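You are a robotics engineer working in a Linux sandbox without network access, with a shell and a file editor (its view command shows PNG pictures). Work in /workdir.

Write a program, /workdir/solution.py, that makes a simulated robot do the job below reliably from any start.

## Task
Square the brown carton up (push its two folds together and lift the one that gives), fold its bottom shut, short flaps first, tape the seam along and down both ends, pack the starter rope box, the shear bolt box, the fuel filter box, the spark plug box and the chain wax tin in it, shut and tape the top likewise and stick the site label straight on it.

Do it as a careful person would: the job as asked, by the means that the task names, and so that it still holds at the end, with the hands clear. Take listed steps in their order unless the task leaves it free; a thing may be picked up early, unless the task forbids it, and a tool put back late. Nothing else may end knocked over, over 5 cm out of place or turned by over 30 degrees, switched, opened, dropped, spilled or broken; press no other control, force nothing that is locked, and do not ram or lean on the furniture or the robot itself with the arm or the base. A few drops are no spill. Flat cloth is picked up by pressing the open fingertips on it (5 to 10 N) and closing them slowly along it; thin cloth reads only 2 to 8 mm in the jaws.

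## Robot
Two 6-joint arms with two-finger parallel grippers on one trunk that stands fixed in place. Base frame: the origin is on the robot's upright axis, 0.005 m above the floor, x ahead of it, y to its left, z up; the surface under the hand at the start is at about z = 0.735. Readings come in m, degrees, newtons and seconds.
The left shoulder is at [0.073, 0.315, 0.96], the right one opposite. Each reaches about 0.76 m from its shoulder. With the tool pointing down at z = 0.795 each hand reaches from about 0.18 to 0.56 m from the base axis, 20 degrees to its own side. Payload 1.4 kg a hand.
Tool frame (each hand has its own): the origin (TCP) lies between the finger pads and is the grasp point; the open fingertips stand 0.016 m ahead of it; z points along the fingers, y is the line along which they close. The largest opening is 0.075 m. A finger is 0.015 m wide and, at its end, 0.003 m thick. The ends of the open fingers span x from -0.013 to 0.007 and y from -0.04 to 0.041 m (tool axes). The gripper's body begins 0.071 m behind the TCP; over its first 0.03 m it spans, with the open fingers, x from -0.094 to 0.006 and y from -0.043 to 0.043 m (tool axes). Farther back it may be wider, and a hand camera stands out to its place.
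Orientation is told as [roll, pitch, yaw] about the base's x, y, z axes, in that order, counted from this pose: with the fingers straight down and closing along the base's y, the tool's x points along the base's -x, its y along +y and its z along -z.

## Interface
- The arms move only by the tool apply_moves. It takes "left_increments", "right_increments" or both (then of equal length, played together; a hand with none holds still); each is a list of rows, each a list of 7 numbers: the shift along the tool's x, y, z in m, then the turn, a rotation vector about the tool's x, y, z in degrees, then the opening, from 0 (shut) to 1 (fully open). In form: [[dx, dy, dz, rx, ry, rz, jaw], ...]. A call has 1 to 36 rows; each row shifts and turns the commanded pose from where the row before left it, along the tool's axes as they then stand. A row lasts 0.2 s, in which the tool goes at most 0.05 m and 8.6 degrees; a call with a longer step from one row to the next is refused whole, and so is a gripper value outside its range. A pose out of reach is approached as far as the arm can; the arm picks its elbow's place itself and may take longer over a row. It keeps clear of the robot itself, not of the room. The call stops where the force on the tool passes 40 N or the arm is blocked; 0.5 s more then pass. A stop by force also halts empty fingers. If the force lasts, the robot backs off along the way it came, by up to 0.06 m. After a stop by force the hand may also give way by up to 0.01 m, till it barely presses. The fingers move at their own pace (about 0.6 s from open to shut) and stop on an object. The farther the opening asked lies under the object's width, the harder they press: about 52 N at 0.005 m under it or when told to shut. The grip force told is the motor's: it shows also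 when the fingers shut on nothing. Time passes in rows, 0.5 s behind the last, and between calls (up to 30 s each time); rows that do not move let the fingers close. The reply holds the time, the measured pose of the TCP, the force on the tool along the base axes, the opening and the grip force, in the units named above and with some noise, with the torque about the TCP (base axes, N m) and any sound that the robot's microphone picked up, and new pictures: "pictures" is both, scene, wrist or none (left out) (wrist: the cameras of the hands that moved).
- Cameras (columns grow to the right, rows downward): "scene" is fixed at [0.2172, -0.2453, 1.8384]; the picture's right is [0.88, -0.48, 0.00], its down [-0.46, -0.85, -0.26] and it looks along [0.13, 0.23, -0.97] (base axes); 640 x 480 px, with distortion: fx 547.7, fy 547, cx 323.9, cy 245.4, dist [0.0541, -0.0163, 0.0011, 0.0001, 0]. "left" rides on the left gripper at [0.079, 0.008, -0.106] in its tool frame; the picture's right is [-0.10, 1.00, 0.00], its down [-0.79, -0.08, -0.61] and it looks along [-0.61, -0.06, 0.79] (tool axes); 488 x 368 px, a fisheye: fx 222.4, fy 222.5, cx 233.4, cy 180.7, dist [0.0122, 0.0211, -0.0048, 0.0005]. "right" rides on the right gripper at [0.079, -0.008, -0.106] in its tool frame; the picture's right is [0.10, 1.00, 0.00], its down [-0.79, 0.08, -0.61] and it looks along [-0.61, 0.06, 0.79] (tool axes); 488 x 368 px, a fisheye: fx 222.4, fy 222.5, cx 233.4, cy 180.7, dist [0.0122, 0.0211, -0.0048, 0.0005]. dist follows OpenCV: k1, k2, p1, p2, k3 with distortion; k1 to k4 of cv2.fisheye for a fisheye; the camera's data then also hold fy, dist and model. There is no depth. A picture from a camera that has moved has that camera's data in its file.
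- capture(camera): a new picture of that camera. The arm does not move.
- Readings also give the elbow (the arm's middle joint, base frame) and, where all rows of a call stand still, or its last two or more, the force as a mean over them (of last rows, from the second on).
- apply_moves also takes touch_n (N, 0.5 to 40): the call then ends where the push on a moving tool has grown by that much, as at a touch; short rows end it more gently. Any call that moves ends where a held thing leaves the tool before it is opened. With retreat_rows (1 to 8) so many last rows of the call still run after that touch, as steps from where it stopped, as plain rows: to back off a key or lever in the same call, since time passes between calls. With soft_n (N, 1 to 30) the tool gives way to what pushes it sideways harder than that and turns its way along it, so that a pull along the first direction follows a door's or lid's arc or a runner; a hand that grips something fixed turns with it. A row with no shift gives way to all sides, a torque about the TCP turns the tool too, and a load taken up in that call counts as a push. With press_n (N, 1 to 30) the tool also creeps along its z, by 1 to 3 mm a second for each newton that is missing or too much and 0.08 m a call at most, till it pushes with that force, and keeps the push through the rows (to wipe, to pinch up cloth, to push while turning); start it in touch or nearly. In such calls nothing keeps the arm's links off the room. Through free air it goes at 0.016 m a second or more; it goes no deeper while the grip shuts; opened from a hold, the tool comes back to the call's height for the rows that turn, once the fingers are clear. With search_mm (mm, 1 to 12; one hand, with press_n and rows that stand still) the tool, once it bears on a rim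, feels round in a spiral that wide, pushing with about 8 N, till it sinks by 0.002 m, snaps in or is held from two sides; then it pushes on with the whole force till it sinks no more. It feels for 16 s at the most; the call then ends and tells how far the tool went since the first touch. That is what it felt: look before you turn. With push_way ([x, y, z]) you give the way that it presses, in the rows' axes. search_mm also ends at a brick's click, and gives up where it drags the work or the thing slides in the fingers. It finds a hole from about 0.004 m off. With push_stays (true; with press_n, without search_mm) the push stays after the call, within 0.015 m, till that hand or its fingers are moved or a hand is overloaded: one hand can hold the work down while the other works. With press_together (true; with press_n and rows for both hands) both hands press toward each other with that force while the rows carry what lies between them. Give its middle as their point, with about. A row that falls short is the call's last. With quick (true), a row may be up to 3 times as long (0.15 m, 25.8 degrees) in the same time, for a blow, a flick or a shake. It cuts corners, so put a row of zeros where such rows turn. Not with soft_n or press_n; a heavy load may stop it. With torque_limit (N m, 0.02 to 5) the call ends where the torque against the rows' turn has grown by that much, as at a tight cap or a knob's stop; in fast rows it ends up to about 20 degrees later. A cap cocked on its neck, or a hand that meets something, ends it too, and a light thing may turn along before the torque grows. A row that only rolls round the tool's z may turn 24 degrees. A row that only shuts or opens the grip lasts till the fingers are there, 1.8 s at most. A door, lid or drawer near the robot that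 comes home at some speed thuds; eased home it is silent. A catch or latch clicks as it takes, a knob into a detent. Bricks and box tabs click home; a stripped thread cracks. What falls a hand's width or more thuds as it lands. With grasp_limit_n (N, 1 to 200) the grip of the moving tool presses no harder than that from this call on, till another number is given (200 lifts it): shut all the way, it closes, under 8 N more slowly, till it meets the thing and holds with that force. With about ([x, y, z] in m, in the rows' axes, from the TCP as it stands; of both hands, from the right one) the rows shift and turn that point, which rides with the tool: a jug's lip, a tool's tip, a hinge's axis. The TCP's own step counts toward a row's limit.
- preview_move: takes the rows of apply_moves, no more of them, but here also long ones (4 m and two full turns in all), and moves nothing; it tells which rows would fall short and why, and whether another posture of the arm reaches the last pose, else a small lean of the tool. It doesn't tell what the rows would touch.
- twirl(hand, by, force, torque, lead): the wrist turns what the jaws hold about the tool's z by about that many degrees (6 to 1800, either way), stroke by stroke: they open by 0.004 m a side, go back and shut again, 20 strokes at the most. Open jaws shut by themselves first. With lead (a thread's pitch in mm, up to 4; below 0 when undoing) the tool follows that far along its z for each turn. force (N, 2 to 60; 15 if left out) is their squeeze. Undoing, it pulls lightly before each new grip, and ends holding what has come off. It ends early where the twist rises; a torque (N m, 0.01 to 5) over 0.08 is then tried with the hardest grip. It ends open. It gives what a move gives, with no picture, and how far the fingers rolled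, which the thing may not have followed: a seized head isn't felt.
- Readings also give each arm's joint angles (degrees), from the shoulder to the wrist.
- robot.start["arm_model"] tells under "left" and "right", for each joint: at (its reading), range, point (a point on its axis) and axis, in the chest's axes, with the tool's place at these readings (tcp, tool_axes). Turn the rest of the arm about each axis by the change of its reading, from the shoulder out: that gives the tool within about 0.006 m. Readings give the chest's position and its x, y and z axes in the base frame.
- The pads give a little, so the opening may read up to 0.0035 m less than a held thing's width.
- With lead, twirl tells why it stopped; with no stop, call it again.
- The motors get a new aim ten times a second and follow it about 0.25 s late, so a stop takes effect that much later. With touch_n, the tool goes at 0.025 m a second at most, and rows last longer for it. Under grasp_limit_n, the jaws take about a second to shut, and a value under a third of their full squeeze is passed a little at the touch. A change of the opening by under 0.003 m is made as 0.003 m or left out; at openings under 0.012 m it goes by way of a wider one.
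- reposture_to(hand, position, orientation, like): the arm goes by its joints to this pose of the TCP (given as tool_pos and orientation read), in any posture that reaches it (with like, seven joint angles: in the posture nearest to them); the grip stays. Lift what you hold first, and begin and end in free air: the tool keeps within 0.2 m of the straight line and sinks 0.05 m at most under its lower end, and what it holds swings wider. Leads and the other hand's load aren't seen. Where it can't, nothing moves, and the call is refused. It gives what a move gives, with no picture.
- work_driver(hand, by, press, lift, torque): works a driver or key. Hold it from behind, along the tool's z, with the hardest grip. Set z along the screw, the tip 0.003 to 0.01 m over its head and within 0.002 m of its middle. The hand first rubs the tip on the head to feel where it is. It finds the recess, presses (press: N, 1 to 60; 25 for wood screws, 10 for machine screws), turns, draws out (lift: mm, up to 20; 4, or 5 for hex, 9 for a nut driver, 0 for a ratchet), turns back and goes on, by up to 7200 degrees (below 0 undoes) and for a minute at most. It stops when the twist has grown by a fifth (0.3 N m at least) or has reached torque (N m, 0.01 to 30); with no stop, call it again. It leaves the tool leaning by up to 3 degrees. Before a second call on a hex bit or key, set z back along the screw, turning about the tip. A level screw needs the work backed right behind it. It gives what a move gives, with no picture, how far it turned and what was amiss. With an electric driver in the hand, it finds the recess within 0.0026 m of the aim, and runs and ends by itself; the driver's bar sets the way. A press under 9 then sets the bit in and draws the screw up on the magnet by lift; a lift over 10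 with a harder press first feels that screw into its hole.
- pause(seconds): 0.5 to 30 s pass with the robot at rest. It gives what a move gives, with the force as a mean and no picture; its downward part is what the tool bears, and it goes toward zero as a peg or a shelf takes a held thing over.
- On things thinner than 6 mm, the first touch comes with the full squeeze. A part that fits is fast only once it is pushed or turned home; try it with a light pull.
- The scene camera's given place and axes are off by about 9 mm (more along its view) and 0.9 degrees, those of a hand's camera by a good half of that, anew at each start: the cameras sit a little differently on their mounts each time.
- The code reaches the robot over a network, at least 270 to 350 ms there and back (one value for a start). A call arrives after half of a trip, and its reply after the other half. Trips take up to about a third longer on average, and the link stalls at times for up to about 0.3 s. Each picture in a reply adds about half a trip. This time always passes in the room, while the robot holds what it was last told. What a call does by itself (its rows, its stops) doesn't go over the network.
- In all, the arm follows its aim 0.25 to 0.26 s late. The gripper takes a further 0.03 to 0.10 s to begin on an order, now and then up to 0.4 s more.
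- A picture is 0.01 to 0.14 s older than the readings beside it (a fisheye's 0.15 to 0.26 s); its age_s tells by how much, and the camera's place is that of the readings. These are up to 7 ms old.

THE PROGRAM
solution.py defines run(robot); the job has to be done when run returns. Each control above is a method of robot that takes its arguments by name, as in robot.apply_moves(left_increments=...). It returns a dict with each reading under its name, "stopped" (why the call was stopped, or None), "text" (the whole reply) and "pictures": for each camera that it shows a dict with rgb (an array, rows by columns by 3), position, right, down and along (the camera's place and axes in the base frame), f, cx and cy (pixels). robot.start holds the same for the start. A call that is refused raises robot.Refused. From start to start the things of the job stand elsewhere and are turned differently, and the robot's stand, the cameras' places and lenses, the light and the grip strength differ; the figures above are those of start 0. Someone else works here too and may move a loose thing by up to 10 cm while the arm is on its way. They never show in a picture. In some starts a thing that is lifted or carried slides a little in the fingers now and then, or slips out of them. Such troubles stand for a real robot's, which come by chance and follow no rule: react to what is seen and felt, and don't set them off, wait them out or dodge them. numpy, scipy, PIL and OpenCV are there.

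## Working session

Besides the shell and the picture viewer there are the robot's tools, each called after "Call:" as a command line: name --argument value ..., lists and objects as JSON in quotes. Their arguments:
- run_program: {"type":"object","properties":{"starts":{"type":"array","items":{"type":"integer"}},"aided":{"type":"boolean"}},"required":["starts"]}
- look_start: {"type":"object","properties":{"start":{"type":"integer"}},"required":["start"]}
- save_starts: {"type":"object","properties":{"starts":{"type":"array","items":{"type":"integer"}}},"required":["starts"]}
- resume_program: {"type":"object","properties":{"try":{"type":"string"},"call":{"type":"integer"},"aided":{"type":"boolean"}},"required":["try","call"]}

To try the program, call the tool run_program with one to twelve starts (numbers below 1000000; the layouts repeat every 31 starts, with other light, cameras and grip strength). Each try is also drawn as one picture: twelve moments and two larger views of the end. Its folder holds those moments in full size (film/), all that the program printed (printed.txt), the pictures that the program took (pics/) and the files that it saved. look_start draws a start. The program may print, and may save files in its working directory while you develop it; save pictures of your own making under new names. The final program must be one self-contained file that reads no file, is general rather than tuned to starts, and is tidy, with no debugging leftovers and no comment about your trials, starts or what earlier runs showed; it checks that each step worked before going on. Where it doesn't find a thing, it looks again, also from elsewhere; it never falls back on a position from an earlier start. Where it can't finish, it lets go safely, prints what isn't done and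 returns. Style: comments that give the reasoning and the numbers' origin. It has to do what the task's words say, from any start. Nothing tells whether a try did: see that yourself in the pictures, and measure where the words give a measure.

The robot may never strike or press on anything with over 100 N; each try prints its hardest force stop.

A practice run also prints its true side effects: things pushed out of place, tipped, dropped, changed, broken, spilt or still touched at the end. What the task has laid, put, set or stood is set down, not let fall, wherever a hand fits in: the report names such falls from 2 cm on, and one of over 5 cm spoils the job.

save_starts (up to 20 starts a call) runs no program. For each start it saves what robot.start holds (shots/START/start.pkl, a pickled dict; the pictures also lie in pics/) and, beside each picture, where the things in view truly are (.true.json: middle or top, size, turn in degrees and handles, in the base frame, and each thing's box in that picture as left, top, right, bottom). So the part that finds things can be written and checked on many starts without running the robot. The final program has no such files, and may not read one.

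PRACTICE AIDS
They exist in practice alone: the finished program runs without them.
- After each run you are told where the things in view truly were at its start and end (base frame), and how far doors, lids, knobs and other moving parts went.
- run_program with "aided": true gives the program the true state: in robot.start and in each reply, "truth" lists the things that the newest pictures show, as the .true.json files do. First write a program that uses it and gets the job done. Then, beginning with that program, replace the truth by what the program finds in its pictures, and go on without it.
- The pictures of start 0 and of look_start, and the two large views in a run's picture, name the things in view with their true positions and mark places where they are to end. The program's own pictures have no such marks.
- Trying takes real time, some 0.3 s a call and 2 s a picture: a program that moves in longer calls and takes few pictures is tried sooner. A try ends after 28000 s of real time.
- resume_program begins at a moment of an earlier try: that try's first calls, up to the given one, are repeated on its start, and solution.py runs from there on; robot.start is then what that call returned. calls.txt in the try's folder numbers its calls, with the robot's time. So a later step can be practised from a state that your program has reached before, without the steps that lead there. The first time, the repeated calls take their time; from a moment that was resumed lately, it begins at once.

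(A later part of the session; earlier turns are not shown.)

```bash
cd /workdir && cat src/h_* src/i_* src/j_*
```

```text
# ---------------------------------------------------------------- taking and putting down

def persist(step, bench, *arguments):
    """Do a step that starts from what it sees; try again if it fails."""
    for tries_left in (3, 2, 1, 0):
        try:
            return step(bench, *arguments)
        except Failed as trouble:
            recover(bench)
            if not tries_left:
                raise
            print(f"Once more, since {trouble}.")


def recover(bench):
    """Get both hands into free air, and look for what has slipped out of them."""
    lost = []
    for arm in bench.arms:
        thing = arm.load.thing
        if thing and arm.gap < thing.width - 0.012:
            lost.append(release(arm))
        elif not thing and arm.gap > arm.aim.gap + 0.0015:  # they are shut on a flap
            bench.move({arm: [Aim(arm.pose, 0.03)]}, rest=2)
        ways = [((back + up) / 100, [Aim(shift(z=up) @ arm.pose @ shift(z=-back) @ turn(Y, -pitch))])
                for back, up, pitch in ((0, 0, 0), (0, 0.06, 0), (0.06, 0, 0), (0.05, 0.04, 0),
                                        (0.05, 0.1, 10), (0.05, 0.15, 20))]
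        for blocks in (bench.obstacles() + bench.other_arm(arm), CHEST):
            path = best_path(arm, ways, blocks)
            if path:
                bench.move({arm: path}, speed=0.06)
                break
    for thing in lost:
        bench.find(thing)


def release(arm):
    """Note that an arm's load now lies below where it was held."""
    thing, pose = arm.load.thing, arm.pose @ arm.load.seat
    thing.take([*pose[:2, 3], yaw_of(pose)])
    arm.load = Load()
    return thing


def best_grasp(bench, thing, room_after):
    """The path to a grasp for which room_after(load) says that the thing can be put down."""
    blocks = bench.obstacles(thing)

    def room_for(path):
        spare = room(thing.arm, path, blocks)
        return min(spare, room_after(thing.as_load(path[-1].pose))) if spare > 0 else spare

    return rate(thing.grasps(), room_for).option


def take(bench, thing, room_after=lambda load: AMPLE):
    """Grasp and lift a thing, unless it is held already."""
    arm = thing.arm
    if arm.load.thing is thing:
        return
    path = bench.reach_for(thing, lambda: {
        arm: needed(best_grasp(bench, thing, room_after), f"take the {thing.name}")})[arm]
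    bench.move({arm: path}, speed=0.06)
    if norm(arm.miss) < 0.012:
        bench.move({arm: [path[-1]._replace(gap=0)]}, grasp_limit_n=thing.grip)
    LOG('  take', thing.name, STATE(bench, [arm]))
    if abs(arm.gap - thing.width) > 0.007:
        bench.move({arm: [path[-1]] * 2 + path[::-1]}, speed=0.06)
        raise Failed(f"the grasp missed the {thing.name}")
    thing.home = thing.pose if thing.home is None else thing.home
    arm.load, thing.pose = thing.as_load(arm.pose), None
    bench.move({arm: [Aim(shift(z=0.05) @ path[-1].pose)]}, speed=0.06)


def check_hold(arm):
    if arm.gap < arm.load.thing.width - 0.012:
        raise Failed(f"the {arm.load.thing.name} has slipped out")


def gauge(bench, arm):
    """See how a load sits in the jaws: it may have slid or swivelled between them."""
    def pose(v):
        return arm.pose @ nudge([v[0], 0, v[1], 0, v[2], 0]) @ arm.load.seat

    thing, (view,) = arm.load.thing, bench.look([arm])
    check_hold(arm)
    del view.loads[arm]
    found = fit([view], lambda v: {thing.colour: apply(pose(v), thing.faces)}, [0, 0, 0],
                [0.006, 0.006, 6], FROM_AFAR)
    LOG('  gauge #%d' % G.n, thing.name, found.values * [1e3, 1e3, 1], found.match, found.shown, found.doubt * [1e3, 1e3, 1])
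    if found.match > 0.5:
        arm.load = thing.as_load(arm.pose, pose(found.values))


def lowering(pose, load):
    """The path that sets a load down at a pose, with the gap to which the jaws will open."""
    return [Aim(shift(z=height) @ pose @ inv(load.seat), min(load.thing.width + 0.02, OPENING))
            for height in (0.06, 0.01, -0.001)]


def held(path):
    """A path with the jaws left as they are."""
    return [aim._replace(gap=None) for aim in path]


def set_down(bench, arm, path):
    """Follow a path with the jaws shut, open them at its end and go back along it."""
    bench.move({arm: held(path)}, speed=0.06)
    LOG('  down', STATE(bench, [arm]))
    check_hold(arm)
    release(arm)
    bench.move({arm: [path[-1]] * 2 + path[::-1]}, speed=0.08)


def parking_places(bench, thing, keep_out):
    """Free places for a thing; they cost least where it is easily taken again, far from the carton."""
    arm, blocks = thing.arm, bench.obstacles(thing)
    places = np.array([placed(*arm.shoulder[:2, 3], thing.height, way * arm.side) @ placed(far, 0, 0, yaw)
                       for way in range(-45, 91, 3) for far in np.arange(0.2, 0.63, 0.02) for yaw in (0, -35, 35)])
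    around = moved(places, balls_on([block(*box) for box in thing.boxes]))
    places = places[(bench.on_table(around).min(1) > 0.015) & (distance_to(blocks, around) > 0.03)
                    & (distance_to(keep_out, around) > 0.025)]
    q, margin = arm.joints_for(places @ thing.grasp())
    spare = np.minimum(0.001 * margin, distance_to(blocks, arm_balls(arm.links(q), OPENING)))
    costs = (0.006 * (spare < 0.005) + np.clip(AMPLE - spare, 0, AMPLE) / 4
             + np.maximum(0.36 - norm((places - bench.carton.pose)[:, :3, 3]), 0) / 50)
    return list(zip(costs, places))


def put(bench, thing, places):
    """Put a thing at the best of some (cost, pose) places."""
    blocks = bench.obstacles(thing)

    def best_place(load):
        return rate(places, lambda pose: room(thing.arm, lowering(pose, load), blocks, load))

    take(bench, thing, lambda load: best_place(load).room)
    arm = thing.arm
    path = lowering(needed(best_place(arm.load).option, f"put the {thing.name} down"), arm.load)
    bench.approach({arm: held(path)})
    set_down(bench, arm, path)
    bench.find(thing, bench.look([arm]))


def take_for(bench, thing, room_after):
    """Take a thing by a grasp that suits some work. If it lies or is held such that there is none,
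    it is first put where it can be taken better."""
    load = thing.arm.load
    if room_after(load) <= 0 if load.thing is thing else not best_grasp(bench, thing, room_after):
        LOG('  regrasp', thing.name)
        put(bench, thing, parking_places(bench, thing, [hull(bench.carton, bench.carton.pose, 0.02)]))
    take(bench, thing, room_after)


# ---------------------------------------------------------------- squaring the carton up

# The carton lies on one long wall. Its left fold stays on the table; the right one rises. Shut
# fingertips hardly slide on card or table, so they land first, push only then, and follow the card.
FLAT = LONG + SHORT + CARD
# As the tube goes over to the left it is slid to the right, so that it stays above where it lay.
SLIDE = 0.085
SQUARE_ENOUGH = 77  # from here the short flaps push the walls square as they go down
# A crease springs back by some 50 degrees: from 135 to about square. The stages give the corner's
# angle, the share of the slide, and how hard the right fold is pushed to the left and down.
SQUARING = [(40, 0, 6.5, 1.5), (55, 0, 4.5, 1.5), (70, 0, 3.5, 1.5), (85, 0.4, 3.5, 2), (100, 1, 3, 2),
            (107, 1, 3, 7), (120, 1, 2, 8), *[(145, 1, 1, 9)] * 12, (120, 1, 0, 3), (100, 1, 0, 0)]


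def diagonal(corner):
    """From the left fold's hinge to the right one's."""
    return np.array([LONG + SHORT * cos(corner), 0, SHORT * sin(corner)])


def left_fold(pose, corner=2):
    """A frame on the table under the lying carton's left fold, x to the right and y away."""
    return pose @ shift(-diagonal(corner)[0] / 2)


def off(aim, way, force=NO_FORCE):
    """An aim moved some way; it pushes only if a force is given."""
    return Aim(shift(*way) @ aim.pose, aim.gap, force, aim.at)


def touching(frame, place, attitude, point=FINGERTIP, force=NO_FORCE, gap=0.0):
    """The aim that puts a point of the fingers at a place, all told in a frame."""
    return Aim(frame @ shift(*place - apply(attitude, point)) @ attitude, gap, frame[:3, :3] @ force,
               np.array(point))


def squaring_paths(frame, goal, corner, arm):
    """On the flat carton a push has a lever of only 3 mm to open it, and none at all if it bears on
    the card's outer edges. So each hand pokes its fold with one corner of its tips, tilted such that
    this is as high as the hinge when they stand on the table: 4 mm on the left, 9 mm on the right.
    The right hand is open, so that its other finger can bear down on the tube once it leans over."""
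    stages = [(max(angle, corner), between(frame, goal, share), np.array([push, 0, press]))
              for angle, share, push, press in SQUARING]

    def stopping(pitch, lean):
        def at(there, x, z, force=NO_FORCE):
            return touching(there, [x, 0, z], hand(0 * Z, 103, pitch, lean), [0.006, -0.002, TIP], force)
        # The tips stand on the table while the wall is a ramp; later the hand draws back from it.
        x = -0.004 - CARD * sin(corner)
        return [at(frame, x, 0.08), *[at(frame, x, 0.003)] * 2,
                *(at(there, x, 0.003, push[0] * (X - Z) / 2 - 2 * Z) if angle < 80 else
                  at(there, -0.007 - 0.0024 * max(angle - 100, 0), 0.012, push[0] * X * (angle < 110))
                  for angle, there, push in stages), at(goal, -0.04, 0.07)]

    def pushing(pitch, lean):
        gap = 0.017 / sin(lean) / cos(pitch)  # the upper tip is 17 mm higher than the lower one

        def at(there, angle, x, z=0.0, force=NO_FORCE):
            return touching(there, diagonal(angle) + [x, 0, CARD * (angle < AJAR) + z],
                            hand(0 * Z, 103, pitch, lean), [-0.009, -gap / 2, TIP], force, gap)
        return [at(frame, corner, 0.012, 0.08), at(frame, corner, 0.007 + 0.012 * (corner > AJAR)),
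                at(frame, corner, -0.008 * (corner < AJAR)),
                *(at(there, angle, 0, 0, -push) for angle, there, push in stages),
                at(goal, 80, 0.03, 0.05)]

    if arm.side > 0:
        paths = [stopping(pitch, -44) for pitch in (20, 10, 30, 40)]
    else:
        paths = [pushing(*tilt) for tilt in ((32, 24), (34, 17), (29, 30))]
    return [(k / 1000, path) for k, path in enumerate(paths)]


def sliding_paths(start, end, arm):
    """A fingertip grips the card about three times as well as the table does."""
    for pitch, out, far in itertools.product((20, 30, 40, 5), (0.15, 0.11), (-0.03, 0.03)):
        def on(frame, height, force=NO_FORCE):
            return touching(frame, [-out * arm.side, far, 0.013 + height], hand(0 * Z, 90, pitch), force=force)
        drag = 1.2 * unit(change_of(start, end)[:3]) - 2 * Z
        yield abs(pitch - 20) / 1e4 + (0.15 - out) / 50, [
            on(start, 0.09), on(start, 0), on(start, 0, -2 * Z), on(end, 0, drag), on(end, 0), on(end, 0.07)]


def squaring_needs(bench):
    fold = left_fold(np.eye(4))
    return [Need(arm, squaring_paths(fold, fold @ shift(SLIDE), 2, arm)) for arm in bench.arms]


def place_to_square_up(bench):
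    """Where the flat carton should lie for both hands to have room at its folds, and to tip it."""
    carton, blocks, across = bench.carton, bench.fixtures(), turn(Z, CROSSWISE)
    tube = carton.at(left_fold(across) @ shift(SLIDE + LONG / 2))
    tube.corner = 90
    needs = squaring_needs(bench) + tipping_needs(bench, tube, across)

    def room_for(pose):
        # The near flaps may hang over the table's edge, but not the walls.
        spare = standing_room(bench, carton, [pose], overhang=0.055)[0] + 0.005
        return min(spare, room_at(pose, needs, blocks) - 0.003) if spare > 0 else spare

    changes = itertools.product(np.arange(-5, 6) * 0.02, np.arange(-5, 3) * 0.025, (0, -8, 8))
    return choose([(np.hypot(x, y) / 50 + abs(yaw) / 8000 + 0.004 * bool(x or y or yaw),
                    carton.pose @ placed(x, y, 0, yaw)) for x, y, yaw in changes], room_for,
                  "square the carton up")


def make_room(bench):
    """Put aside what lies round the carton, and slide it to where it can be squared up."""
    carton = bench.carton
    for _ in range(4):
        pose = place_to_square_up(bench)
        LOG('  slide', change_of(carton.pose, pose)[[0, 1, 5]])
        make_way(bench, [hull(carton, pose, -0.003)], pose, squaring_needs(bench))
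        if np.allclose(pose, carton.pose):
            return
        bench.move(bench.both_reach_for(lambda arm: sliding_paths(carton.pose, pose, arm),
                                        "slide the carton"), speed=0.06)
        carton.pose = pose
        bench.find(carton, bench.look())


def break_open(bench, stop, poke):
    """Push the flat carton's folds together and lift the right one. The card first comes up as one
    stiff plate, and gives at 12 to 20 N. Tells whether it did."""
    left, right = bench.arms
    way = bench.carton.pose[:3, :3]
    bench.move({arm: [arm.aim._replace(force=-3.5 * Z)] for arm in bench.arms})
    poke = off(poke, (right.pose - right.aim.pose)[2, 3] * Z, way @ [-2, 0, -1])
    bench.move({right: [poke]}, speed=0.02)

    def squeeze(*stages):
        """The left tips bear on the table, whose friction takes half the push."""
        bench.move({left: [stop._replace(force=way @ (force * (X - Z) / 2 - 2 * Z)) for _, force in stages],
                    right: [off(poke, way @ (fold - flat), -force * way @ unit(fold))
                            for fold, force in stages]}, speed=0.05)
        return norm(left.tip - right.tip)

    flat = diagonal(2)
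    raised = unit(diagonal(36)) * norm(flat)
    rigid = squeeze((flat, 6), (raised, 7))
    gave = any(squeeze((raised, force)) < rigid - 0.008 for force in range(11, 27, 3))
    LOG('gave', gave, norm(bench.right.aim.force), STATE(bench))
    if not gave:
        squeeze((raised, 7), (flat, 6), (flat, 0))
    return gave


def square_up(bench):
    """Open the tube, and bend it so far past square that it springs back to square."""
    carton = bench.carton
    if carton.corner < AJAR:
        make_room(bench)
    goal = left_fold(carton.pose, carton.corner) @ shift(SLIDE * (carton.corner < 45))
    paths = bench.both_reach_for(
        lambda arm: squaring_paths(left_fold(carton.pose, carton.corner), goal, carton.corner, arm),
        "square the carton up")
    bench.move({arm: path[:2] for arm, path in paths.items()}, speed=0.06, grasp_limit_n=200)
    if carton.corner > AJAR or break_open(bench, *(path[2] for path in paths.values())):
        bench.move({arm: path[2 + (carton.corner < AJAR):] for arm, path in paths.items()}, speed=0.06)
        carton.corner, carton.pose = 85, goal @ shift(diagonal(85)[0] / 2)
    else:
        bench.move({arm: path[1::-1] for arm, path in paths.items()}, speed=0.06)
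    bench.find(carton, bench.look())
    if carton.corner < SQUARE_ENOUGH:
        raise Failed("the carton does not stay square")


# ---------------------------------------------------------------- moving the carton

# Each piece of work wants the carton at a spot of its own: with its long side pointing away from
# the robot, or across. A need is an arm's choice of paths for that work, in the carton's frame.
LENGTHWISE, CROSSWISE = 0, -90
Need = namedtuple("Need", "arm options load", defaults=(Load(),))
ENOUGH = 0.008
MOVE_COST = 0.01  # so much more room is worth moving the carton for


def turned_to(pose, yaw, period=180):
    """Of the poses that differ by half turns, or by quarter turns, the one nearest to a yaw."""
    return pose @ turn(Z, period * round((yaw - yaw_of(pose)) / period))


def ahead(pose):
    return turned_to(pose, 0, 90)


def options_at(spot, need):
    return [(cost, carried(spot, path)) for cost, path in need.options]


def room_at(spot, needs, blocks):
    spare = AMPLE
    for need in needs:
        if spare > 0:
            spare = min(spare, best_room(need.arm, options_at(spot, need), blocks, need.load))
    return spare


def with_later(spare, spot, later, blocks):
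    """Needs that could be met elsewhere count only once there is enough room for the others."""
    return min(spare, max(room_at(spot, later, blocks), 0) + ENOUGH) if spare > ENOUGH else spare


def make_way(bench, keep_out, spot=np.eye(4), needs=(), things=None):
    """Put aside the loose things that lie in some blocks or leave no room for some needs."""
    staying = bench.fixtures()
    swept = [each for need in needs for each in swept_by(
        need.arm, best_path(need.arm, options_at(spot, need), staying, need.load) or [], need.load)]
    least = min(room_at(spot, needs, staying), ENOUGH)
    for thing in things or bench.loose:
        if thing.pose is None:
            continue
        if (distance_to(keep_out, balls_on(thing.blocks())) < ENOUGH
                or room_at(spot, needs, staying + thing.blocks()) < least):
            LOG('  park', thing.name)
            persist(put, bench, thing, parking_places(bench, thing, keep_out + swept))
        staying += thing.blocks()


def hull(carton, pose, margin):
    at, half = block(*carton.boxes[0], pose)
    return at, half + margin


def standing_room(bench, carton, poses, keep_free=(), overhang=0.02):
    """The room round the carton at each of some poses; it may overhang the table by a little."""
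    around = moved(np.array(poses), balls_on([block(*carton.boxes[0])]))
    return np.minimum(distance_to([*bench.fixtures(), *keep_free], around) - 0.005,
                      bench.on_table(around).min(1) + overhang)


def spots_for(bench, carton, yaw, keep_free=()):
    """Where the carton can stand. A spot costs more the farther off and the tighter it is, and for
    each loose thing that lies there."""
    spots = np.array([placed(x, y, 0, yaw + turned) for x in np.arange(0.28, 0.57, 0.02)
                      for y in np.arange(-0.3, 0.31, 0.025) for turned in range(-36, 37, 6)])
    spare = standing_room(bench, carton, spots, keep_free)
    spots, spare = spots[spare > 0.005], spare[spare > 0.005]
    costs = (np.maximum(AMPLE - spare, 0) + norm((spots - carton.pose)[:, :3, 3]) / 60
             + np.abs(wrap(yaw_of(spots) - yaw)) / 3e4)
    for thing in bench.loose:
        if thing.pose is not None:
            costs += (0.004 if thing is bench.gun else 0.002) * (distance_to([hull(carton, np.eye(4), 0.05)],
                                          moved(inv(spots), balls_on(thing.blocks()))) < 0)
    return list(zip(costs, spots))


# Only a fingertip's very end is rubber. Slanted by more than 30 degrees it meets the card with its
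# slippery shell, and has to be pushed in hard. The slant, the squeeze and the cost of each:
WALL_GRIPS = [(19, 6, 0), (25, 7, 0.003), (32, 11, 0.01), (40, 12, 0.012)]


def tipping_paths(carton, goal, arm):
    """Two fingertips hold the carton by its side walls, nearer than its middle, so that its own
    weight swings it over. It rolls as if on its far edge, which is meanwhile carried to the goal.
    The bare tube folds up again at the least push, but stands much the other way: so the right
    fingertip is put higher than the left one."""
    start = ahead(carton.pose)
    far, wide, _ = apply(inv(start) @ carton.pose, carton.faces).max((0, 1))
    middle, bare = carton.body[2, 3], wide > LONG / 2
    wide -= SHORT / 2 * abs(cos(carton.corner)) * bare
    # The carton's angle, its lift, the squeeze, and how far the fingertips are off its walls.
    stages = [(0, 0.07, 0, 0.05), (0, 0, 0, 0.02), (0, 0, 0, 0), (0, 0, 1, 0),
              *((angle, 0.02, 1, 0) for angle in np.linspace(8, 72, 7)), (78, 0.002, 1, 0),
              (90, -0.001, 0.8, 0), (90, -0.001, 0, 0), (90, 0, 0, 0.03), (90, 0.04, 0, 0.06)]
    tips = [shift(z=lift) @ between(start @ shift(far), goal @ shift(-middle), np.interp(angle, [8, 65], [0, 1]))
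            @ shift(*apply(turn(Y, angle), [-far - 0.03, arm.side * (wide + 0.002 + out),
                                            middle - arm.side * 0.007 * bare]))
            for angle, lift, _, out in stages]
    for first, less, (slant, squeeze, cost) in itertools.product((50, 35, 20), (60, 35, 10), WALL_GRIPS):
        yield (60 - less) / 2e4 + cost, [
            Aim(tip @ hand(0 * Z, 0, first - less * angle / 90, arm.side * (slant - 90)), 0,
                arm.side * force * squeeze * (tip @ turn(Y, angle))[:3, :3] @ [0, -1, 0.007 * bare / wide] + 0.5 * Z * (lift > 0))
            for tip, (angle, lift, force, _) in zip(tips, stages)]


def tipping_needs(bench, carton, frame=np.eye(4)):
    """For a carton to be tipped about where it is, told in a frame."""
    return [Need(arm, options_at(inv(frame), Need(arm, tipping_paths(carton, ahead(carton.pose), arm))))
            for arm in bench.arms]


def tip_over(bench, yaw, needs=(), later=()):
    """Roll the carton a quarter turn away from the robot, to a spot that suits some needs."""
    carton, blocks = bench.carton, bench.fixtures()

    def tipping(spot):
        return [Need(arm, list(tipping_paths(carton, ahead(spot), arm))) for arm in bench.arms]

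    def room_for(spot):
        spare = room_at(spot, needs, blocks)
        if spare > 0:
            spare = min(spare, room_at(np.eye(4), tipping(spot), blocks))
        return with_later(spare, spot, later, blocks)

    tipped = carton.tipped(ahead(carton.pose))
    spots = [(cost + abs(change[5]) / 1e4, spot) for cost, spot in spots_for(bench, tipped, yaw)
             for change in [change_of(ahead(carton.pose), ahead(spot))]
             if norm(change[:2]) < 0.15 and abs(change[5]) < 20]
    spot = choose(spots, room_for, "tip the carton")
    make_way(bench, [hull(carton, carton.pose, 0), hull(tipped, spot, 0.025)], needs=tipping(spot))
    paths = bench.both_reach_for(lambda arm: tipping_paths(carton, ahead(spot), arm), "tip the carton")
    try:
        bench.move(paths, speed=0.08)
    except Failed as trouble:
        print(f"While tipping the carton, {trouble}.")
        recover(bench)
    before, after = carton.at(carton.pose), carton.tipped(ahead(spot))
    carton.become(after)
    views = bench.views_of(carton.body[:3, 3], bench.arms)
    carton.become(max((after, before), key=lambda state: state.best_fit(views, bench.free_for(carton)).match))
    bench.find(carton, views)
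    if not np.allclose(carton.tilt, after.tilt):
        raise Failed("the carton did not tip over")


def way_to(bench, goal):
    """Poses that lead the standing carton to a goal, if need be in a bow round what is fixed."""
    carton, shares = bench.carton, np.linspace(0, 1, 9)
    straight = [between(carton.pose, goal, share) for share in shares]
    ways = [(np.hypot(x, y) / 20, [shift(x * sin(180 * share), y * sin(180 * share)) @ pose
                                   for share, pose in zip(shares, straight)])
            for x, y in itertools.product((0, -0.025, 0.025, -0.05, 0.05), repeat=2)]
    return rate(ways, lambda way: standing_room(bench, carton, way[1:], overhang=0.07).min() + 0.005).option


def turning_paths(tops):
    """A hand pinches an upright long flap and takes the carton's top through some poses."""
    for side, along, back, pitch in itertools.product((1, -1), (0, 0.03, -0.03), (0, 180), (25, 10, 40)):
        grasp = hand([along, side * (SHORT + CARD) / 2, 0.04], back, pitch)
        first, last = tops[0] @ grasp, tops[-1] @ grasp
        yield abs(along) / 20 + abs(pitch - 25) / 1e4, [
            Aim(shift(z=0.09) @ first, 0.04), Aim(first, 0.04),
            *(Aim(shift(z=0.004) @ top @ grasp, 0) for top in tops),
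            Aim(last, 0), *[Aim(last, 0.04)] * 3, Aim(shift(z=0.08) @ last, 0.04)]


def drag_toward(bench, goal):
    """Take the standing carton by a long flap, as far toward a goal as one grasp will go."""
    carton = bench.carton
    ways = list(filter(None, (way_to(bench, goal @ turn(Z, half)) for half in (0, 180))))

    def best(blocks):
        options = [(cost + abs(change_of(way[0], way[-1])[5]) / 1e4 + extra, (arm, path, way[:count]))
                   for way in ways for count, extra in ((9, 0), (7, 0.01), (5, 0.011), (3, 0.02))
                   for cost, path in turning_paths([pose @ shift(z=carton.top[2, 3])
                                                    for pose in [carton.pose, *way[1:count]]])
                   for arm in bench.arms]
        return choose(options, lambda option: room(*option[:2], blocks), "turn the carton")

    arm, path, way = best(bench.fixtures())
    ways = [way]
    make_way(bench, [hull(carton, pose, 0.01) for pose in way[1:]] + [hull(carton, goal, 0.02)])
    (arm, path), = bench.reach_for(carton, lambda: dict([best(bench.obstacles(carton))[:2]])).items()
    bench.move({arm: path[:2]}, speed=0.08)
    bench.move({arm: [path[1]._replace(gap=0)]}, grasp_limit_n=30)
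    if not 0.001 < arm.gap < 2 * CARD:
        raise Failed("the fingers missed the flap")
    try:
        bench.move({arm: path[2:]}, speed=0.08)
    finally:
        carton.pose = upright(arm.pose @ inv(path[1].pose) @ carton.pose)
    bench.find(carton, bench.look())


def bring(bench, yaw, needs, later=(), keep_free=()):
    """Get the standing carton to a spot that suits some needs, and if it can later ones too."""
    carton, blocks = bench.carton, bench.fixtures()

    def room_for(spot):
        return with_later(room_at(spot, needs, blocks), spot, later, blocks)

    for moves in range(6):
        here = turned_to(carton.pose, yaw)
        spots = [(cost + MOVE_COST * (1 + moves / 2), spot)
                 for cost, spot in spots_for(bench, carton, yaw, keep_free) if carton.flaps[0] < 25]
        if abs(wrap(yaw_of(here) - yaw)) < 42 and standing_room(bench, carton, [here], keep_free)[0] > -0.005:
            spots.append((0, here))
        spot = choose(spots, room_for, "work at the carton")
        LOG('  spot', spot[:2, 3], int(yaw_of(spot)), room_for(spot), 'here' if spot is here else '')
        if spot is here:
            return make_way(bench, [], here, needs)
        drag_toward(bench, spot)
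    raise Failed("the carton does not get to where the hands can work at it")
```

```bash
cd /workdir && cat src/k_* src/l_* src/m_* src/n_* src/z_*
```

```text
# ---------------------------------------------------------------- folding the flaps

WAY_BACK = 6  # so many of a path's last aims let the flap rise again


def on_flap(top, arm, half, angle, force, pitch, yaw, out=0.0, aside=0.0):
    """A fingertip 55 mm up the outer face of the flap on an arm's side, pushing square to it."""
    flap = top @ shift(y=arm.side * half) @ turn(X, arm.side * angle)
    tip = apply(flap, [-arm.side * aside, arm.side * (CARD + out + 0.0075 * abs(cos(pitch + angle))), 0.054])
    return Aim(hand(tip, yaw_of(top) - arm.side * yaw, pitch), 0, -arm.side * force * flap[:3, 1])


def short_flap_paths(top, arm):
    """Bent right down into the carton, the short flaps spring back to level. The hands lean out
    so far that they clear each other."""
    for yaw in (88, 80):
        def at(angle, force, out=0.0):
            pitch = np.interp(angle, [30, 90, 140, 170], [40, 36, 23, 10])
            return on_flap(top @ shift(z=-CARD), arm, LONG / 2, angle, force, pitch, yaw, out, 0.01)
        yield (88 - yaw) / 2000, [
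            off(at(0, 0, 0.06), 0.05 * Z), at(0, 0, 0.02), at(0, 0),
            *(at(angle, min(1 + angle / 12, 4.5)) for angle in range(10, 171, 20)),
            at(150, 1), at(125, 0), at(100, 0), at(75, 0), at(40, 0, 0.03), at(0, 0, 0.03)]


def long_flap_paths(top, arm):
    for yaw in (75, 90, 60):
        def at(angle, force, out=0.0):
            pitch = np.interp(angle, [45, 80], [40, 50]) + max(75 - yaw, 0) / 3
            return on_flap(top, arm, SHORT / 2, angle, force, pitch, yaw, out)
        yield abs(yaw - 75) / 5000, [
            off(at(0, 0, 0.06), 0.05 * Z), at(0, 0, 0.02), at(0, 0),
            *(at(angle, min(2 + angle / 6, 8)) for angle in range(10, 91, 10)), at(90, 10),
            at(75, 2), at(65, 0), at(55, 0), at(40, 0, 0.03), at(20, 0, 0.04), at(0, 0, 0.05)]


def short_flap_needs(bench, height):
    return [Need(arm, list(short_flap_paths(placed(0, 0, height, 90), arm))) for arm in bench.arms]


def long_flap_needs(bench, height):
    return [Need(arm, list(long_flap_paths(shift(z=height), arm))) for arm in bench.arms]


def fold_flaps(bench, paths_for, which, angle):
    """Fold the flaps on both sides. Held down for some seconds, a crease springs back less."""
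    carton = bench.carton
    paths = bench.both_reach_for(lambda arm: paths_for(ahead(carton.top), arm), "fold the flaps")
    bench.move({arm: path[:-WAY_BACK] for arm, path in paths.items()}, speed=0.055, rest=25)
    short_by = max(arm.miss[2] for arm in bench.arms)
    LOG('  folded', STATE(bench), TRUE())
    bench.move({arm: path[-WAY_BACK:] for arm, path in paths.items()}, speed=0.06)
    carton.flaps[which] = angle
    bench.find(carton, bench.look())
    if short_by > 0.025 or carton.flaps[which].min() < angle - 20:
        raise Failed("the flaps did not go down")


# ---------------------------------------------------------------- taping

TAB = 0.046  # the leaflet shows the tape about this far down each end
Stroke = namedtuple("Stroke", "start far_wall onto_top first_part along round_edge near_wall cut away")
# The gun's slant from the upright has to keep its side plate off the far edge, which a skew helps,
# and its blade and roll off the near one. With cost: the slants at both walls, and the skew.
GUN_TILTS = [((far - 12) / 1500 + (48 - near) / 2000, (far, near, skew))
             for far, skew in ((12, 8), (15, 11), (18, 14)) for near in (48, 43)]


def stroke_for(top, seat, far, near, skew):
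    """The roller's way up the far wall, along the seam and down the near wall, where the gun is
    tilted until the blade bites. Pushing round a corner, it would slip back; so it goes free there."""
    def at(x, z, slant, yaw=0.0, push=(0, 0)):
        attitude = turn(Z, yaw) @ turn(X, 90) @ turn(Z, slant - 90) @ inv(seat)
        return touching(top, [x, 0, z], attitude, apply(seat, ROLLER), [push[0], 0, push[1]], None)

    wall, level = LONG / 2 + CARD + ROLLER_RADIUS, CARD + ROLLER_RADIUS - 0.002
    over = 22 + (far - 12) * 1.5
    return Stroke(
        [at(wall + 0.012, 0.045, over + 5, -skew), at(wall + 0.016, 0, far + 6, -skew),
         at(wall + 0.014, -TAB, far + 3, -skew), at(wall - 0.002, -TAB, far, -skew),
         *[at(wall - 0.002, -TAB, far, -skew, (-6.5, 0))] * 2],
        [at(wall - 0.002, -0.025, far + 1, -skew, (-6.5, 0)), at(wall - 0.002, -0.005, far + 5, -skew, (-6, 0)),
         at(wall, 0.006, far + 8, -skew / 2), at(wall, level + 0.012, over + 6)],
        [at(0.099, level + 0.012, over + 2), at(0.098, level, over + 2),
         *[at(0.098, level, over + 2, 0, (0, -5))] * 2],
        [at(0.055, level, over - 2, 0, (0, -10))],
        [at(-0.095, level, near, 0, (0, -10))],
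        [at(-0.104, level, near, 0, (0, -8)), at(-0.104, level, near),
         at(-wall - 0.01, level + 0.004, near), at(-wall - 0.01, -0.018, near),
         *[at(-wall, -0.018, near, 0, (2, 0))] * 2],
        [at(-wall, -0.012, near, 0, (4.5, 0)), at(-wall, -TAB, near, 0, (5, 0))],
        [at(-wall, -TAB, 34, 0, (5, 0)), at(-wall - 0.005, -TAB - 0.003, 22, 0, (4, 0))],
        [at(-wall - 0.005, -TAB, 22), at(-wall - 0.03, -TAB, 22), at(-wall - 0.025, 0.04, 32)])


def shutting_paths(top):
    """The open fingers land on both long flaps and close as they press them down."""
    for yaw, pitch in itertools.product((-40, -30, -50), (40, 32, 48)):
        def at(angle, force, height=0.0):
            y, z = apply(turn(X, angle), [0, CARD, 0.06])[1:]
            gap = min((SHORT + 2 * y - 0.003) / cos(yaw), OPENING)
            return touching(top, [-0.052, 0, z + height - 0.003], hand(0 * Z, yaw, pitch), [0.006, 0, TIP], -force * Z, gap)
        yield (abs(yaw + 40) + abs(pitch - 40)) / 5000, [
            at(48, 0, 0.05), at(48, 0), *(at(angle, (angle - 48) / 4) for angle in range(55, 91, 7)), at(90, 17)]


def steadying_paths(top):
    """A fingertip bears on the taped part of the left flap."""
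    for yaw, pitch in itertools.product((-75, -60, -90, -45), (38, 48, 28)):
        def at(height, force=0):
            return touching(top, [0.04, 0.045, CARD + height - 0.003], hand(0 * Z, yaw, pitch), [0.006, 0, TIP], -force * Z)
        yield (abs(yaw + 75) + abs(pitch - 38)) / 5000, [off(at(0.05), 0.05 * top[:3, 1]), at(0.02), at(0), at(0, 12)]


def stroke_paths(top, seat):
    return [(cost, sum(stroke_for(top, seat, *tilt), [])) for cost, tilt in GUN_TILTS]


def taping_needs(bench, height):
    top, load = shift(z=height), bench.gun.as_load(Gun.grasp(), np.eye(4))
    return [Need(bench.right, stroke_paths(top, load.seat), load),
            Need(bench.left, list(shutting_paths(top))), Need(bench.left, list(steadying_paths(top)))]


def tape_seam(bench):
    """The left hand holds the flaps shut and the carton still while the right one runs the gun."""
    left, right = bench.arms
    carton = bench.carton
    make_way(bench, [], ahead(carton.pose), taping_needs(bench, carton.top[2, 3]), bench.goods)
    blocks = bench.obstacles(carton, bench.gun)
    take_for(bench, bench.gun, lambda load: best_room(right, stroke_paths(ahead(carton.top), load.seat), blocks, load))

    def gun_tilt():
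        return choose(GUN_TILTS, lambda tilt: room(right, sum(stroke_for(ahead(carton.top), right.load.seat, *tilt), []), blocks),
                      "run the tape gun")

    shut = bench.reach_for(carton, lambda: {
        left: choose_path(left, shutting_paths(ahead(carton.top)), blocks, "hold the flaps shut"),
        right: stroke_for(ahead(carton.top), right.load.seat, *gun_tilt()).start})[left]
    gauge(bench, right)
    top, tilt = ahead(carton.top), gun_tilt()
    steady = choose_path(left, steadying_paths(top), blocks, "hold the carton")

    def roll(*parts, feel=0 * Z):
        """Do parts of the stroke. Where they end against the carton, that tells its place."""
        nonlocal top
        stroke = stroke_for(top, right.load.seat, *tilt)
        reply = bench.move({right: [aim for part in parts for aim in getattr(stroke, part)]}, speed=0.045)
        LOG('  ', parts[0], reply["heard"].count("rip"), "snap" in reply["heard"], STATE(bench, [right]))
        top = top @ shift(*feel * (right.miss @ top[:3, :3]))
        return reply["heard"]

    bench.move({left: shut}, speed=0.05, grasp_limit_n=200)
    LOG('   shut', tilt, STATE(bench, [left]), TRUE())
    top = shift(*left.miss[:2]) @ top
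    roll("start", feel=X)
    roll("far_wall")
    roll("onto_top", feel=Z)
    roll("first_part")
    bench.move({left: [off(shut[-1], 0 * Z), off(shut[-1], 0.03 * Z), off(shut[-1], 0.05 * Z + 0.1 * top[:3, 1]), steady[0]]})
    roll("along")
    bench.move({left: steady}, speed=0.06)
    roll("round_edge", feel=X)
    roll("near_wall")
    roll("cut", "away")
    bench.move({left: steady[::-1]})
    carton.flaps[:4], carton.taped = 90, True
    bench.find(carton, bench.look())


def lay_gun_down(bench, anywhere):
    """Back to where it lay, give or take a little; for the time being, another place will do."""
    gun = bench.gun
    places = [(np.hypot(x, y) / 5, gun.home @ shift(x, y)) for x, y in itertools.product((0, -0.015, 0.015), repeat=2)]
    if anywhere:
        places += [(cost + AMPLE, pose) for cost, pose in
                   parking_places(bench, gun, [hull(bench.carton, bench.carton.pose, 0.03)])]
    put(bench, gun, places)
    astray = change_of(gun.home, gun.pose)
    if not anywhere and (norm(astray[:3]) > 0.033 or norm(astray[3:]) > 18):
        raise Failed("the tape gun is not back in its place")


# ---------------------------------------------------------------- packing

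# The short flaps sweep both ends of the carton, so everything goes lengthwise into its middle: the
# bolts on the rope at the far wall, the tin on the filter, the plug at the near wall. For each: its
# place across the carton, the height of its foot, and the lean that keeps the wedge of the fingers
# off what is beside them. A leaning box is set on one edge and settles as the jaws open.
SLOTS = {"starter rope box": (0.044, 0, 22), "shear bolt box": (0.049, 0.024, 21),
         "fuel filter box": (-0.051, 0, -22), "spark plug box": (-0.007, 0, 5),
         "chain wax tin": (-0.015, 0.038, -5)}
FLOOR = 1.5 * CARD  # one layer of flaps in the middle, two at the ends


def packing_paths(spot, load):
    """Down through the middle of the carton, and over to the thing's place only near the end.
    High up, the wrist cannot point straight down."""
    good = load.thing
    across, foot, lean = SLOTS[good.name]
    foot += FLOOR + good.width / 2 * abs(sin(lean))
    for half, along, away in itertools.product((0, 180), (0, -0.003, 0.003, -0.006, 0.006), (0, 0.7)):
        yield abs(along) / 2, [
            Aim(spot @ shift(along, across * share, foot + height) @ turn(X, lean * share + away * pitch)
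                @ turn(Z, half) @ inv(load.seat) @ turn(Y, -pitch), good.width + 0.007)
            for height, share, pitch in ((0.21 - foot, 0, 20), (0.11 - foot, 0, 7), (0.045, 1, 0),
                                         (0.008, 1, 0), (0, 1, 0))]


def packing_needs(goods):
    loads = [good.as_load(good.grasp(), np.eye(4)) for good in goods]
    return [Need(load.thing.arm, [option for option in packing_paths(np.eye(4), load) if not option[0]], load)
            for load in loads]


def pack(bench, good):
    arm, carton = good.arm, bench.carton

    def best_for(load, brush=0.012):
        """The upright flaps give way, so the hand may brush them."""
        return rate(packing_paths(turned_to(carton.pose, CROSSWISE), load),
                    lambda path: min(room(arm, path, bench.fixtures(), load),
                                     room(arm, path, carton.blocks(), load) + brush))

    if good.pose is None or not carton.holds(good.pose):
        if not arm.load.thing:
            bring(bench, CROSSWISE, packing_needs([good]),
                  packing_needs(bench.goods[bench.goods.index(good) + 1:]) + short_flap_needs(bench, carton.top[2, 3]))
        # Jaws that lean against a box's sides would tilt it.
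        take_for(bench, good, lambda load: best_for(load, 0.005).score if abs(load.seat[1, 1]) > 0.999 else -1)
        bench.reach_for(carton, lambda: {arm: held(needed(best_for(arm.load).option, f"pack the {good.name}"))})
        gauge(bench, arm)
        set_down(bench, arm, needed(best_for(arm.load).option, f"pack the {good.name}"))
        DBG('packed')
        LOG(INSIDE(bench))
        if not carton.holds(good.pose):
            raise Failed(f"the {good.name} is not in the carton")
    good.pose = None


# ---------------------------------------------------------------- the label

# The label is pinched by its faces, at the end that stands out of the feeder. The fingers dip by a
# little more than their wedge, so that they can bring that end down on the carton; the rest of the
# label then hangs at HANG degrees. The hand may be turned in the label's plane and lie on either side.
PINCH, DIP, HANG = -0.043, 30, 43
LABEL_GRIPS = [(abs(yaw) / 6000, turn(Y, DIP) @ hand(0 * Z, yaw - roll, 0, roll))
               for yaw in (15, 0, -15, -30, -45, -60) for roll in (90, -90)]
LABEL_PLACES = [(np.hypot(x, y) / 8, shift(x, y, CARD)) for x in (0, 0.02, 0.04, -0.02, -0.04) for y in (0, 0.025)]


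def peeling_path(label, grip):
    return [Aim(label.pose @ shift(PINCH + x, 0, z - 0.003) @ grip, gap) for x, z, gap in (
        (-0.04, 0.03, 0.03), (-0.03, 0, 0.03), (0, 0, 0.03), (-0.03, 0, 0), (-0.04, 0.03, 0), (-0.04, 0.11, 0))]


def laying_path(place, grip):
    """The label's far end lands first and the rest is swung down about it; the fingers draw out."""
    def at(angle, gap=0.0, x=0.0, y=0.0, z=0.0):
        return Aim(place @ shift(LABEL_HALF[0] + x, y, z) @ turn(Y, angle) @ shift(PINCH - LABEL_HALF[0])
                   @ turn(Y, -angle) @ grip, gap)
    return [at(HANG, z=0.05), *(at(angle) for angle in (HANG, 30, 17, 5)),
            *[at(5, 0.012, z=0.004)] * 3, at(5, 0.012, -0.032, 0, 0.006), at(5, 0.012, -0.032, 0.1, 0.03)]


def dabbing_paths(place, spots):
    """Two fingertips press on each of some spots."""
    for yaw, pitch in itertools.product((80, 65, 95, 50), (30, 40, 50)):
        def at(x, y, z, force=0):
            return touching(place, [x, y, z - 0.003], hand(0 * Z, yaw, pitch), [0.006, 0, TIP], -force * Z, 0.019)
        yield abs(yaw - 80) / 5000 + (pitch - 30) / 5000, [
            at(*spots[0], 0.05),
            *(at(*spot, *how) for spot in spots for how in ((0.012, 0), (0, 0), (0, 6), (0, 6), (0, 0), (0.012, 0))),
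            at(*spots[-1], 0.05)]


def label_grips(bench, blocks):
    return [(cost + AMPLE - min(spare, AMPLE), grip) for cost, grip in LABEL_GRIPS
            for spare in [room(bench.left, peeling_path(bench.label, grip), blocks, Load())] if spare > 0]


def label_needs(bench, height):
    grips = label_grips(bench, bench.obstacles(bench.label, bench.carton, *bench.loose))
    return [Need(bench.left, [(cost + extra, laying_path(shift(z=height) @ place, grip))
                              for cost, grip in grips for extra, place in LABEL_PLACES[1::4]]),
            Need(bench.right, list(dabbing_paths(shift(z=height), [(0.08, 0.05)])))]


def stick_label(bench):
    left, right = bench.arms
    carton, label = bench.carton, bench.label

    def best_place(grip):
        return rate(LABEL_PLACES, lambda place: room(left, laying_path(ahead(carton.top) @ place, grip),
                                                     bench.obstacles(carton), Load()))

    if not left.load.blocks:
        grip = choose(label_grips(bench, bench.obstacles(label)), lambda grip: best_place(grip).room, "take the label")
        path = bench.reach_for(label, lambda: {left: peeling_path(label, grip)})[left]
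        bench.move({left: path[:3]}, speed=0.05)
        bench.move({left: [path[2]._replace(gap=0)]}, grasp_limit_n=20)
        bench.move({left: path[3:]}, speed=0.04)
        hanging = [block(0, 0.1, -0.04, 0.04, -0.01, 0.01, inv(grip) @ turn(Y, HANG))]
        left.load = Load(seat=inv(grip), blocks=hanging, balls=balls_on(hanging))
        DBG('peeled')
    grip = inv(left.load.seat)
    place = needed(best_place(grip).option, "lay the label")
    bench.find(carton, bench.views_of(carton.top[:3, 3], [right], 0.33, 15))
    lay = bench.reach_for(carton, lambda: {left: laying_path(ahead(carton.top) @ place, grip)})[left]
    place = ahead(carton.top) @ place
    bench.move({left: lay[:5]}, speed=0.05)
    left.load = Load()
    # The right hand holds the label's middle down while the left one comes off its glue.
    spots = [(0.038, 0), (0, 0), *itertools.product((-0.038, 0, 0.038), (0, -0.024, 0.024))]
    dabs = choose_path(right, dabbing_paths(place, spots), bench.obstacles(carton), "press the label on")
    bench.travel({right: dabs[0]})
    bench.move({right: dabs[:11]}, speed=0.05)
    bench.move({left: lay[5:]}, speed=0.04)
    bench.move({right: dabs[11:]}, speed=0.05)
    views = bench.views_of(place[:3, 3], bench.arms, 0.33)
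    bench.find(carton, views)
    found = fit(views, lambda v: {"white": apply(place @ placed(v[0], v[1], 0, v[2]), LABEL_SHEET)}, [0, 0, 0],
                [0.02, 0.02, 10], FROM_AFAR)
    LOG('  label', found, wrap(yaw_of(place) + found.values[2] - yaw_of(carton.pose), 90), G.truth.get('site label'))


# ---------------------------------------------------------------- the job

def stand_up(bench):
    if not bench.carton.stands:
        if bench.carton.corner < SQUARE_ENOUGH:
            square_up(bench)
        tip_over(bench, CROSSWISE, later=short_flap_needs(bench, FLAP + HEIGHT))


def fold_short_flaps(bench):
    bring(bench, CROSSWISE, short_flap_needs(bench, bench.carton.top[2, 3]))
    fold_flaps(bench, short_flap_paths, [1, 3], 90)


def fold_long_flaps(bench, last):
    """With them goes the hold by which the carton is moved, so its spot has to suit what follows."""
    height, shut = bench.carton.top[2, 3], bench.carton.at(np.eye(4))
    shut.flaps[:4] = 90
    needs = taping_needs(bench, height) + long_flap_needs(bench, height)
    if last:
        bring(bench, LENGTHWISE, needs + label_needs(bench, height),
              keep_free=[block(*box, bench.gun.home) for box in GUN_BOXES])
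    else:
        bring(bench, LENGTHWISE, needs + tipping_needs(bench, shut))
    fold_flaps(bench, long_flap_paths, [0, 2], 48)


def turn_over(bench):
    carton = bench.carton
    if carton.taped and carton.stands:
        tip_over(bench, LENGTHWISE, tipping_needs(bench, carton.tipped(np.eye(4))))
    if not carton.stands:
        tip_over(bench, LENGTHWISE)


def stand_clear(bench):
    bench.travel({arm: Aim(arm.links(SURVEY[0])[-1], 0.03) for arm in bench.arms})


STEPS = [("look round", Bench.survey),
         ("square the carton up", square_up),
         ("stand it on end", stand_up),
         ("fold the bottom's short flaps", fold_short_flaps),
         ("fold the bottom's long flaps", fold_long_flaps, False),
         ("tape the bottom", tape_seam),
         ("lay the tape gun down", lay_gun_down, True),
         ("turn the carton over", turn_over),
         *((f"pack the {name}", lambda bench, k: pack(bench, bench.goods[k]), k) for k, name in enumerate(GOODS)),
         ("fold the top's short flaps", fold_short_flaps),
         ("fold the top's long flaps", fold_long_flaps, True),
         ("tape the top", tape_seam),
         ("put the tape gun back", lay_gun_down, False),
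         ("stick the label on", stick_label),
         ("take the hands away", stand_clear)]


def run(robot):
    bench = Bench(robot)
    for k, (_, step, *arguments) in enumerate(STEPS):
        try:
            persist(step, bench, *arguments)
        except Failed as trouble:
            print(f"Giving up, since {trouble}. Not done:", "; ".join(name for name, *_ in STEPS[k:]))
            return
```

```bash
cd /workdir && cat dev/mk.py && cat dev/hook.py 2>/dev/null | head -150; ls dev
```

```text
# mk.py [from=RUN_startS:STEP] [stop=K] [dbg=N] [x=extra.py]  -> solution.py (dev build)
import sys,glob,pickle
A=dict(a.split('=') for a in sys.argv[1:]);C={k:int(v) for k,v in A.items() if k in('stop','dbg','split')}
if 'cams' in A: C['cams']=A['cams']
if 'from' in A:
    r,k=A['from'].split(':');r,s=r.split('_');d=glob.glob('/workdir/runs/%03d_start%s'%(int(r),s))[0];C['src']=d+'/state%02d.pkl'%int(k);C['first']=int(A.get('first',k))
    print('resume',d.split('/')[-1],pickle.load(open(C['src'],'rb'))[1]['n'])
s=''.join(open(f).read() for f in sorted(glob.glob('/workdir/src/*.py')))+'\nCFG=%r\n'%C+open('/workdir/dev/freeze.py').read()+open('/workdir/dev/hook.py').read()+(open(A['x']).read() if 'x' in A else '')
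compile(s,'solution.py','exec');open('/workdir/solution.py','w').write(s)

# ======== dev hook
np.set_printoptions(precision=3,suppress=True,linewidth=220)
class G: n=0;t=0;b=None;f=None;truth={};seen={};views=[]
def LOG(*a):
    if G.f is None: G.f=open('log.txt','w')
    print(*['%.4g'%x if isinstance(x,float) else x for x in a],file=G.f,flush=True)
def TRUE():
    S=G.seen
    return ' '.join('%s=%d'%(''.join(w[0] for w in n.split()),t['now']) for n,t in sorted(S.items()) if 'now' in t and abs(t['now'])>2 and n not in('back wall','right wall'))+''.join(' %s=%s %d'%(n[:5],S[n]['centre'][:2],S[n]['yaw']) for n in ('brown carton',) if n in S)
def STATE(b,arms=None):
    return ' '.join('|%s e%s %.0fd F%s g%d'%(a.name[0],((apply(a.pose,a.aim.at)-apply(a.aim.pose,a.aim.at))*1e3).round().astype(int),norm(change_of(a.pose,a.aim.pose)[3:]),a.felt.round().astype(int),a.gap*1e3) for a in arms or b.arms)
def DBG(tag,level=1):
    b=G.b
    if level<=CFG.get('dbg',1):
        r=_call(b,'apply_moves',**{a.name+'_increments':[[0]*6+[float(a.aim.gap/OPENING)]] for a in b.arms},pictures=CFG.get('cams','both'))
        for a in b.arms:
            if a.name in r['pictures']: View(r['pictures'][a.name],a,b.arms)
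    LOG('  >',tag,'#%d t=%.0f'%(G.n,G.t),STATE(b),TRUE())
_call0=Rig.call
def _call(s,control,**k):
    G.n+=1
    r=_call0(s,control,**k);G.t=r['t']
    G.seen={t['name'].replace('brown carton ',''):t for t in r.get('truth',[])};G.truth.update(G.seen)
    odd={a:v for a,v in r.items() if not a.startswith(('left_','right_','chest','left joints','right joints','stopped ')) and a not in('t','text','truth','pictures','stops so far') and v}
    if 'scene' in (r.get('pictures') or {}): os.makedirs('views',exist_ok=True);pickle.dump(dict(r['pictures']['scene']),open('views/%03d_scene.pkl'%G.n,'wb'))
    if odd and list(odd)!=['heard'] or 'thud' in str(odd): LOG('  !! #%d'%G.n,odd,STATE(s))
    return r
Rig.call=_call
_move=Rig.move
def _mv(s,paths,speed=.12,rest=0,**k):
    n=CFG.get('split',0);L=max(map(len,paths.values()))
    if not n or speed>.2 or L<=n: return _move(s,paths,speed,rest,**k)
    h=''
    for i in range(0,L,n):
        r=_move(s,{a:p[i:i+n] or p[-1:] for a,p in paths.items()},speed,rest*(i+n>=L),**k);h+=r['heard'];DBG('%d/%d'%(min(i+n,L),L))
    return dict(r,heard=h)
Rig.move=_mv
_vinit=View.__init__
def _vi(s,*a):
    _vinit(s,*a);s.n=G.n;os.makedirs('views',exist_ok=True)
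    pickle.dump(dict(s.__dict__,arm=s.arm.name,loads={a.name:tuple(x)[1:] for a,x in s.loads.items()},states={a.name:x for a,x in s.states.items()}),open('views/%03d_%s.pkl'%(G.n,s.arm.name),'wb'))
View.__init__=_vi
_acc=Thing.accept
def _ac(s,f):
    old=s.pose;r=_acc(s,f)
    if G.n>18 or not r: LOG('  fit #%d'%G.n,s.name,'' if r else 'NO',f.values[:2],np.round(f.values[2:]).astype(int),'m%.2f %d'%(f.match,f.shown),'' if old is None else 'd%s'%np.round(np.r_[(f.values[:2]-old[:2,3])*1e3,wrap(f.values[2]-yaw_of(old))]).astype(int),TRUE() if s.name=='carton' else '')
    return r
Thing.accept=_ac
_finit=Failed.__init__
def _fi(s,*a):
    _finit(s,*a);LOG('  FAILED #%d'%G.n,*a);G.lost=getattr(G,'lost',0)+('nowhere' in a[0])
    if G.lost>1: raise KeyError('lost')
Failed.__init__=_fi
def run(robot):
    import traceback
    first=0;src=CFG.get('src')
    if src:
        class R0: start=pickle.load(open('/workdir/shots/0/start.pkl','rb'))
        b=Bench(R0);b.robot=robot;m=thaw(b,src);G.n=m['n'];first=CFG['first'];G.truth=m.get('truth',{})
    else: b=Bench(robot)
    G.b=b
    try:
        for k,(name,step,*ar) in enumerate(STEPS):
            if k<first: continue
            freeze(b,'state%02d.pkl'%k,n=G.n,truth=G.truth)
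            if k>=CFG.get('stop',99): break
            LOG('== %d %s #%d t=%.0f cpu=%.0f'%(k,name,G.n,G.t,time.process_time()));persist(step,b,*ar)
        else: freeze(b,'state%02d.pkl'%(k+1),n=G.n,truth=G.truth)
        if 'extra' in globals(): extra(b);freeze(b,'state99.pkl',n=G.n,truth=G.truth)
        LOG('== END #%d t=%.0f'%(G.n,G.t))
    except Exception as e:
        LOG(traceback.format_exc() if not isinstance(e,Failed) and getattr(G,"lost",0)<2 else ' <- '.join('%s:%d'%(x.name,x.lineno) for x in traceback.extract_tb(e.__traceback__)[::-1]));freeze(b,'fail.pkl',n=G.n,truth=G.truth);print('FAIL',e)
        CFG['dbg']=9;DBG('fail')
def peek(b,arm,P,ways):
    for yaw,pitch,d in ways:
        aim=Aim(hand(P,yaw,pitch)@turn(Y,-20)@shift(z=-d)@turn(Y,20)@shift(*FINGERTIP-arm.mount[:3,3]),0)
        if room(arm,[aim],b.obstacles()+b.other_arm(arm))>.005: b.travel({arm:aim});b.look([arm]);LOG('peek',G.n,yaw,pitch,d);return
    LOG('no peek')
def INSIDE(b):
    c=G.truth['brown carton'];F=placed(*c['centre'][:2],0,c['yaw'])@shift(y=-.077);F=F@turn(Z,180*(F[0,1]<0));z=.96-b.left.shoulder[2,3]
    return ' '.join('%s%s y%d t%s;'%(g.name.split()[1],(apply(inv(F),np.array(t['centre'])-z*Z)*1e3).round().astype(int),wrap(t['yaw']-c['yaw'],180),t.get('tilt','')) for g in b.goods for t in [G.seen.get(g.name)] if t and norm(np.array(t['centre'][:2])-F[:2,3])<.13)
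b.sh
benches
cal
cam.py
dry.py
e1.py
e10.py
e11.py
e12.py
e13.py
e14.py
e15.py
e16.py
e17.py
e18.py
e19.py
e2.py
e20.py
e21.py
e22.py
e23.py
e24.py
e3.py
e4.py
e5.py
e6.py
e7.py
e8.py
e9.py
env.py
freeze.py
hook.py
kfit.py
last.sh
lay.py
lg.sh
lib0.py
lib1.py
lp.sh
ls.sh
mk.py
mkbench.py
mont.py
ov.py
ovl.py
sm.py
sub.py
tp.py
tr.py
vw.py
x_a.py
x_b.py
x_grip.py
x_gun.py
x_mu.py
x_poke.py
x_self.py
x_survey.py
x_tip.py
x_tip2.py
```

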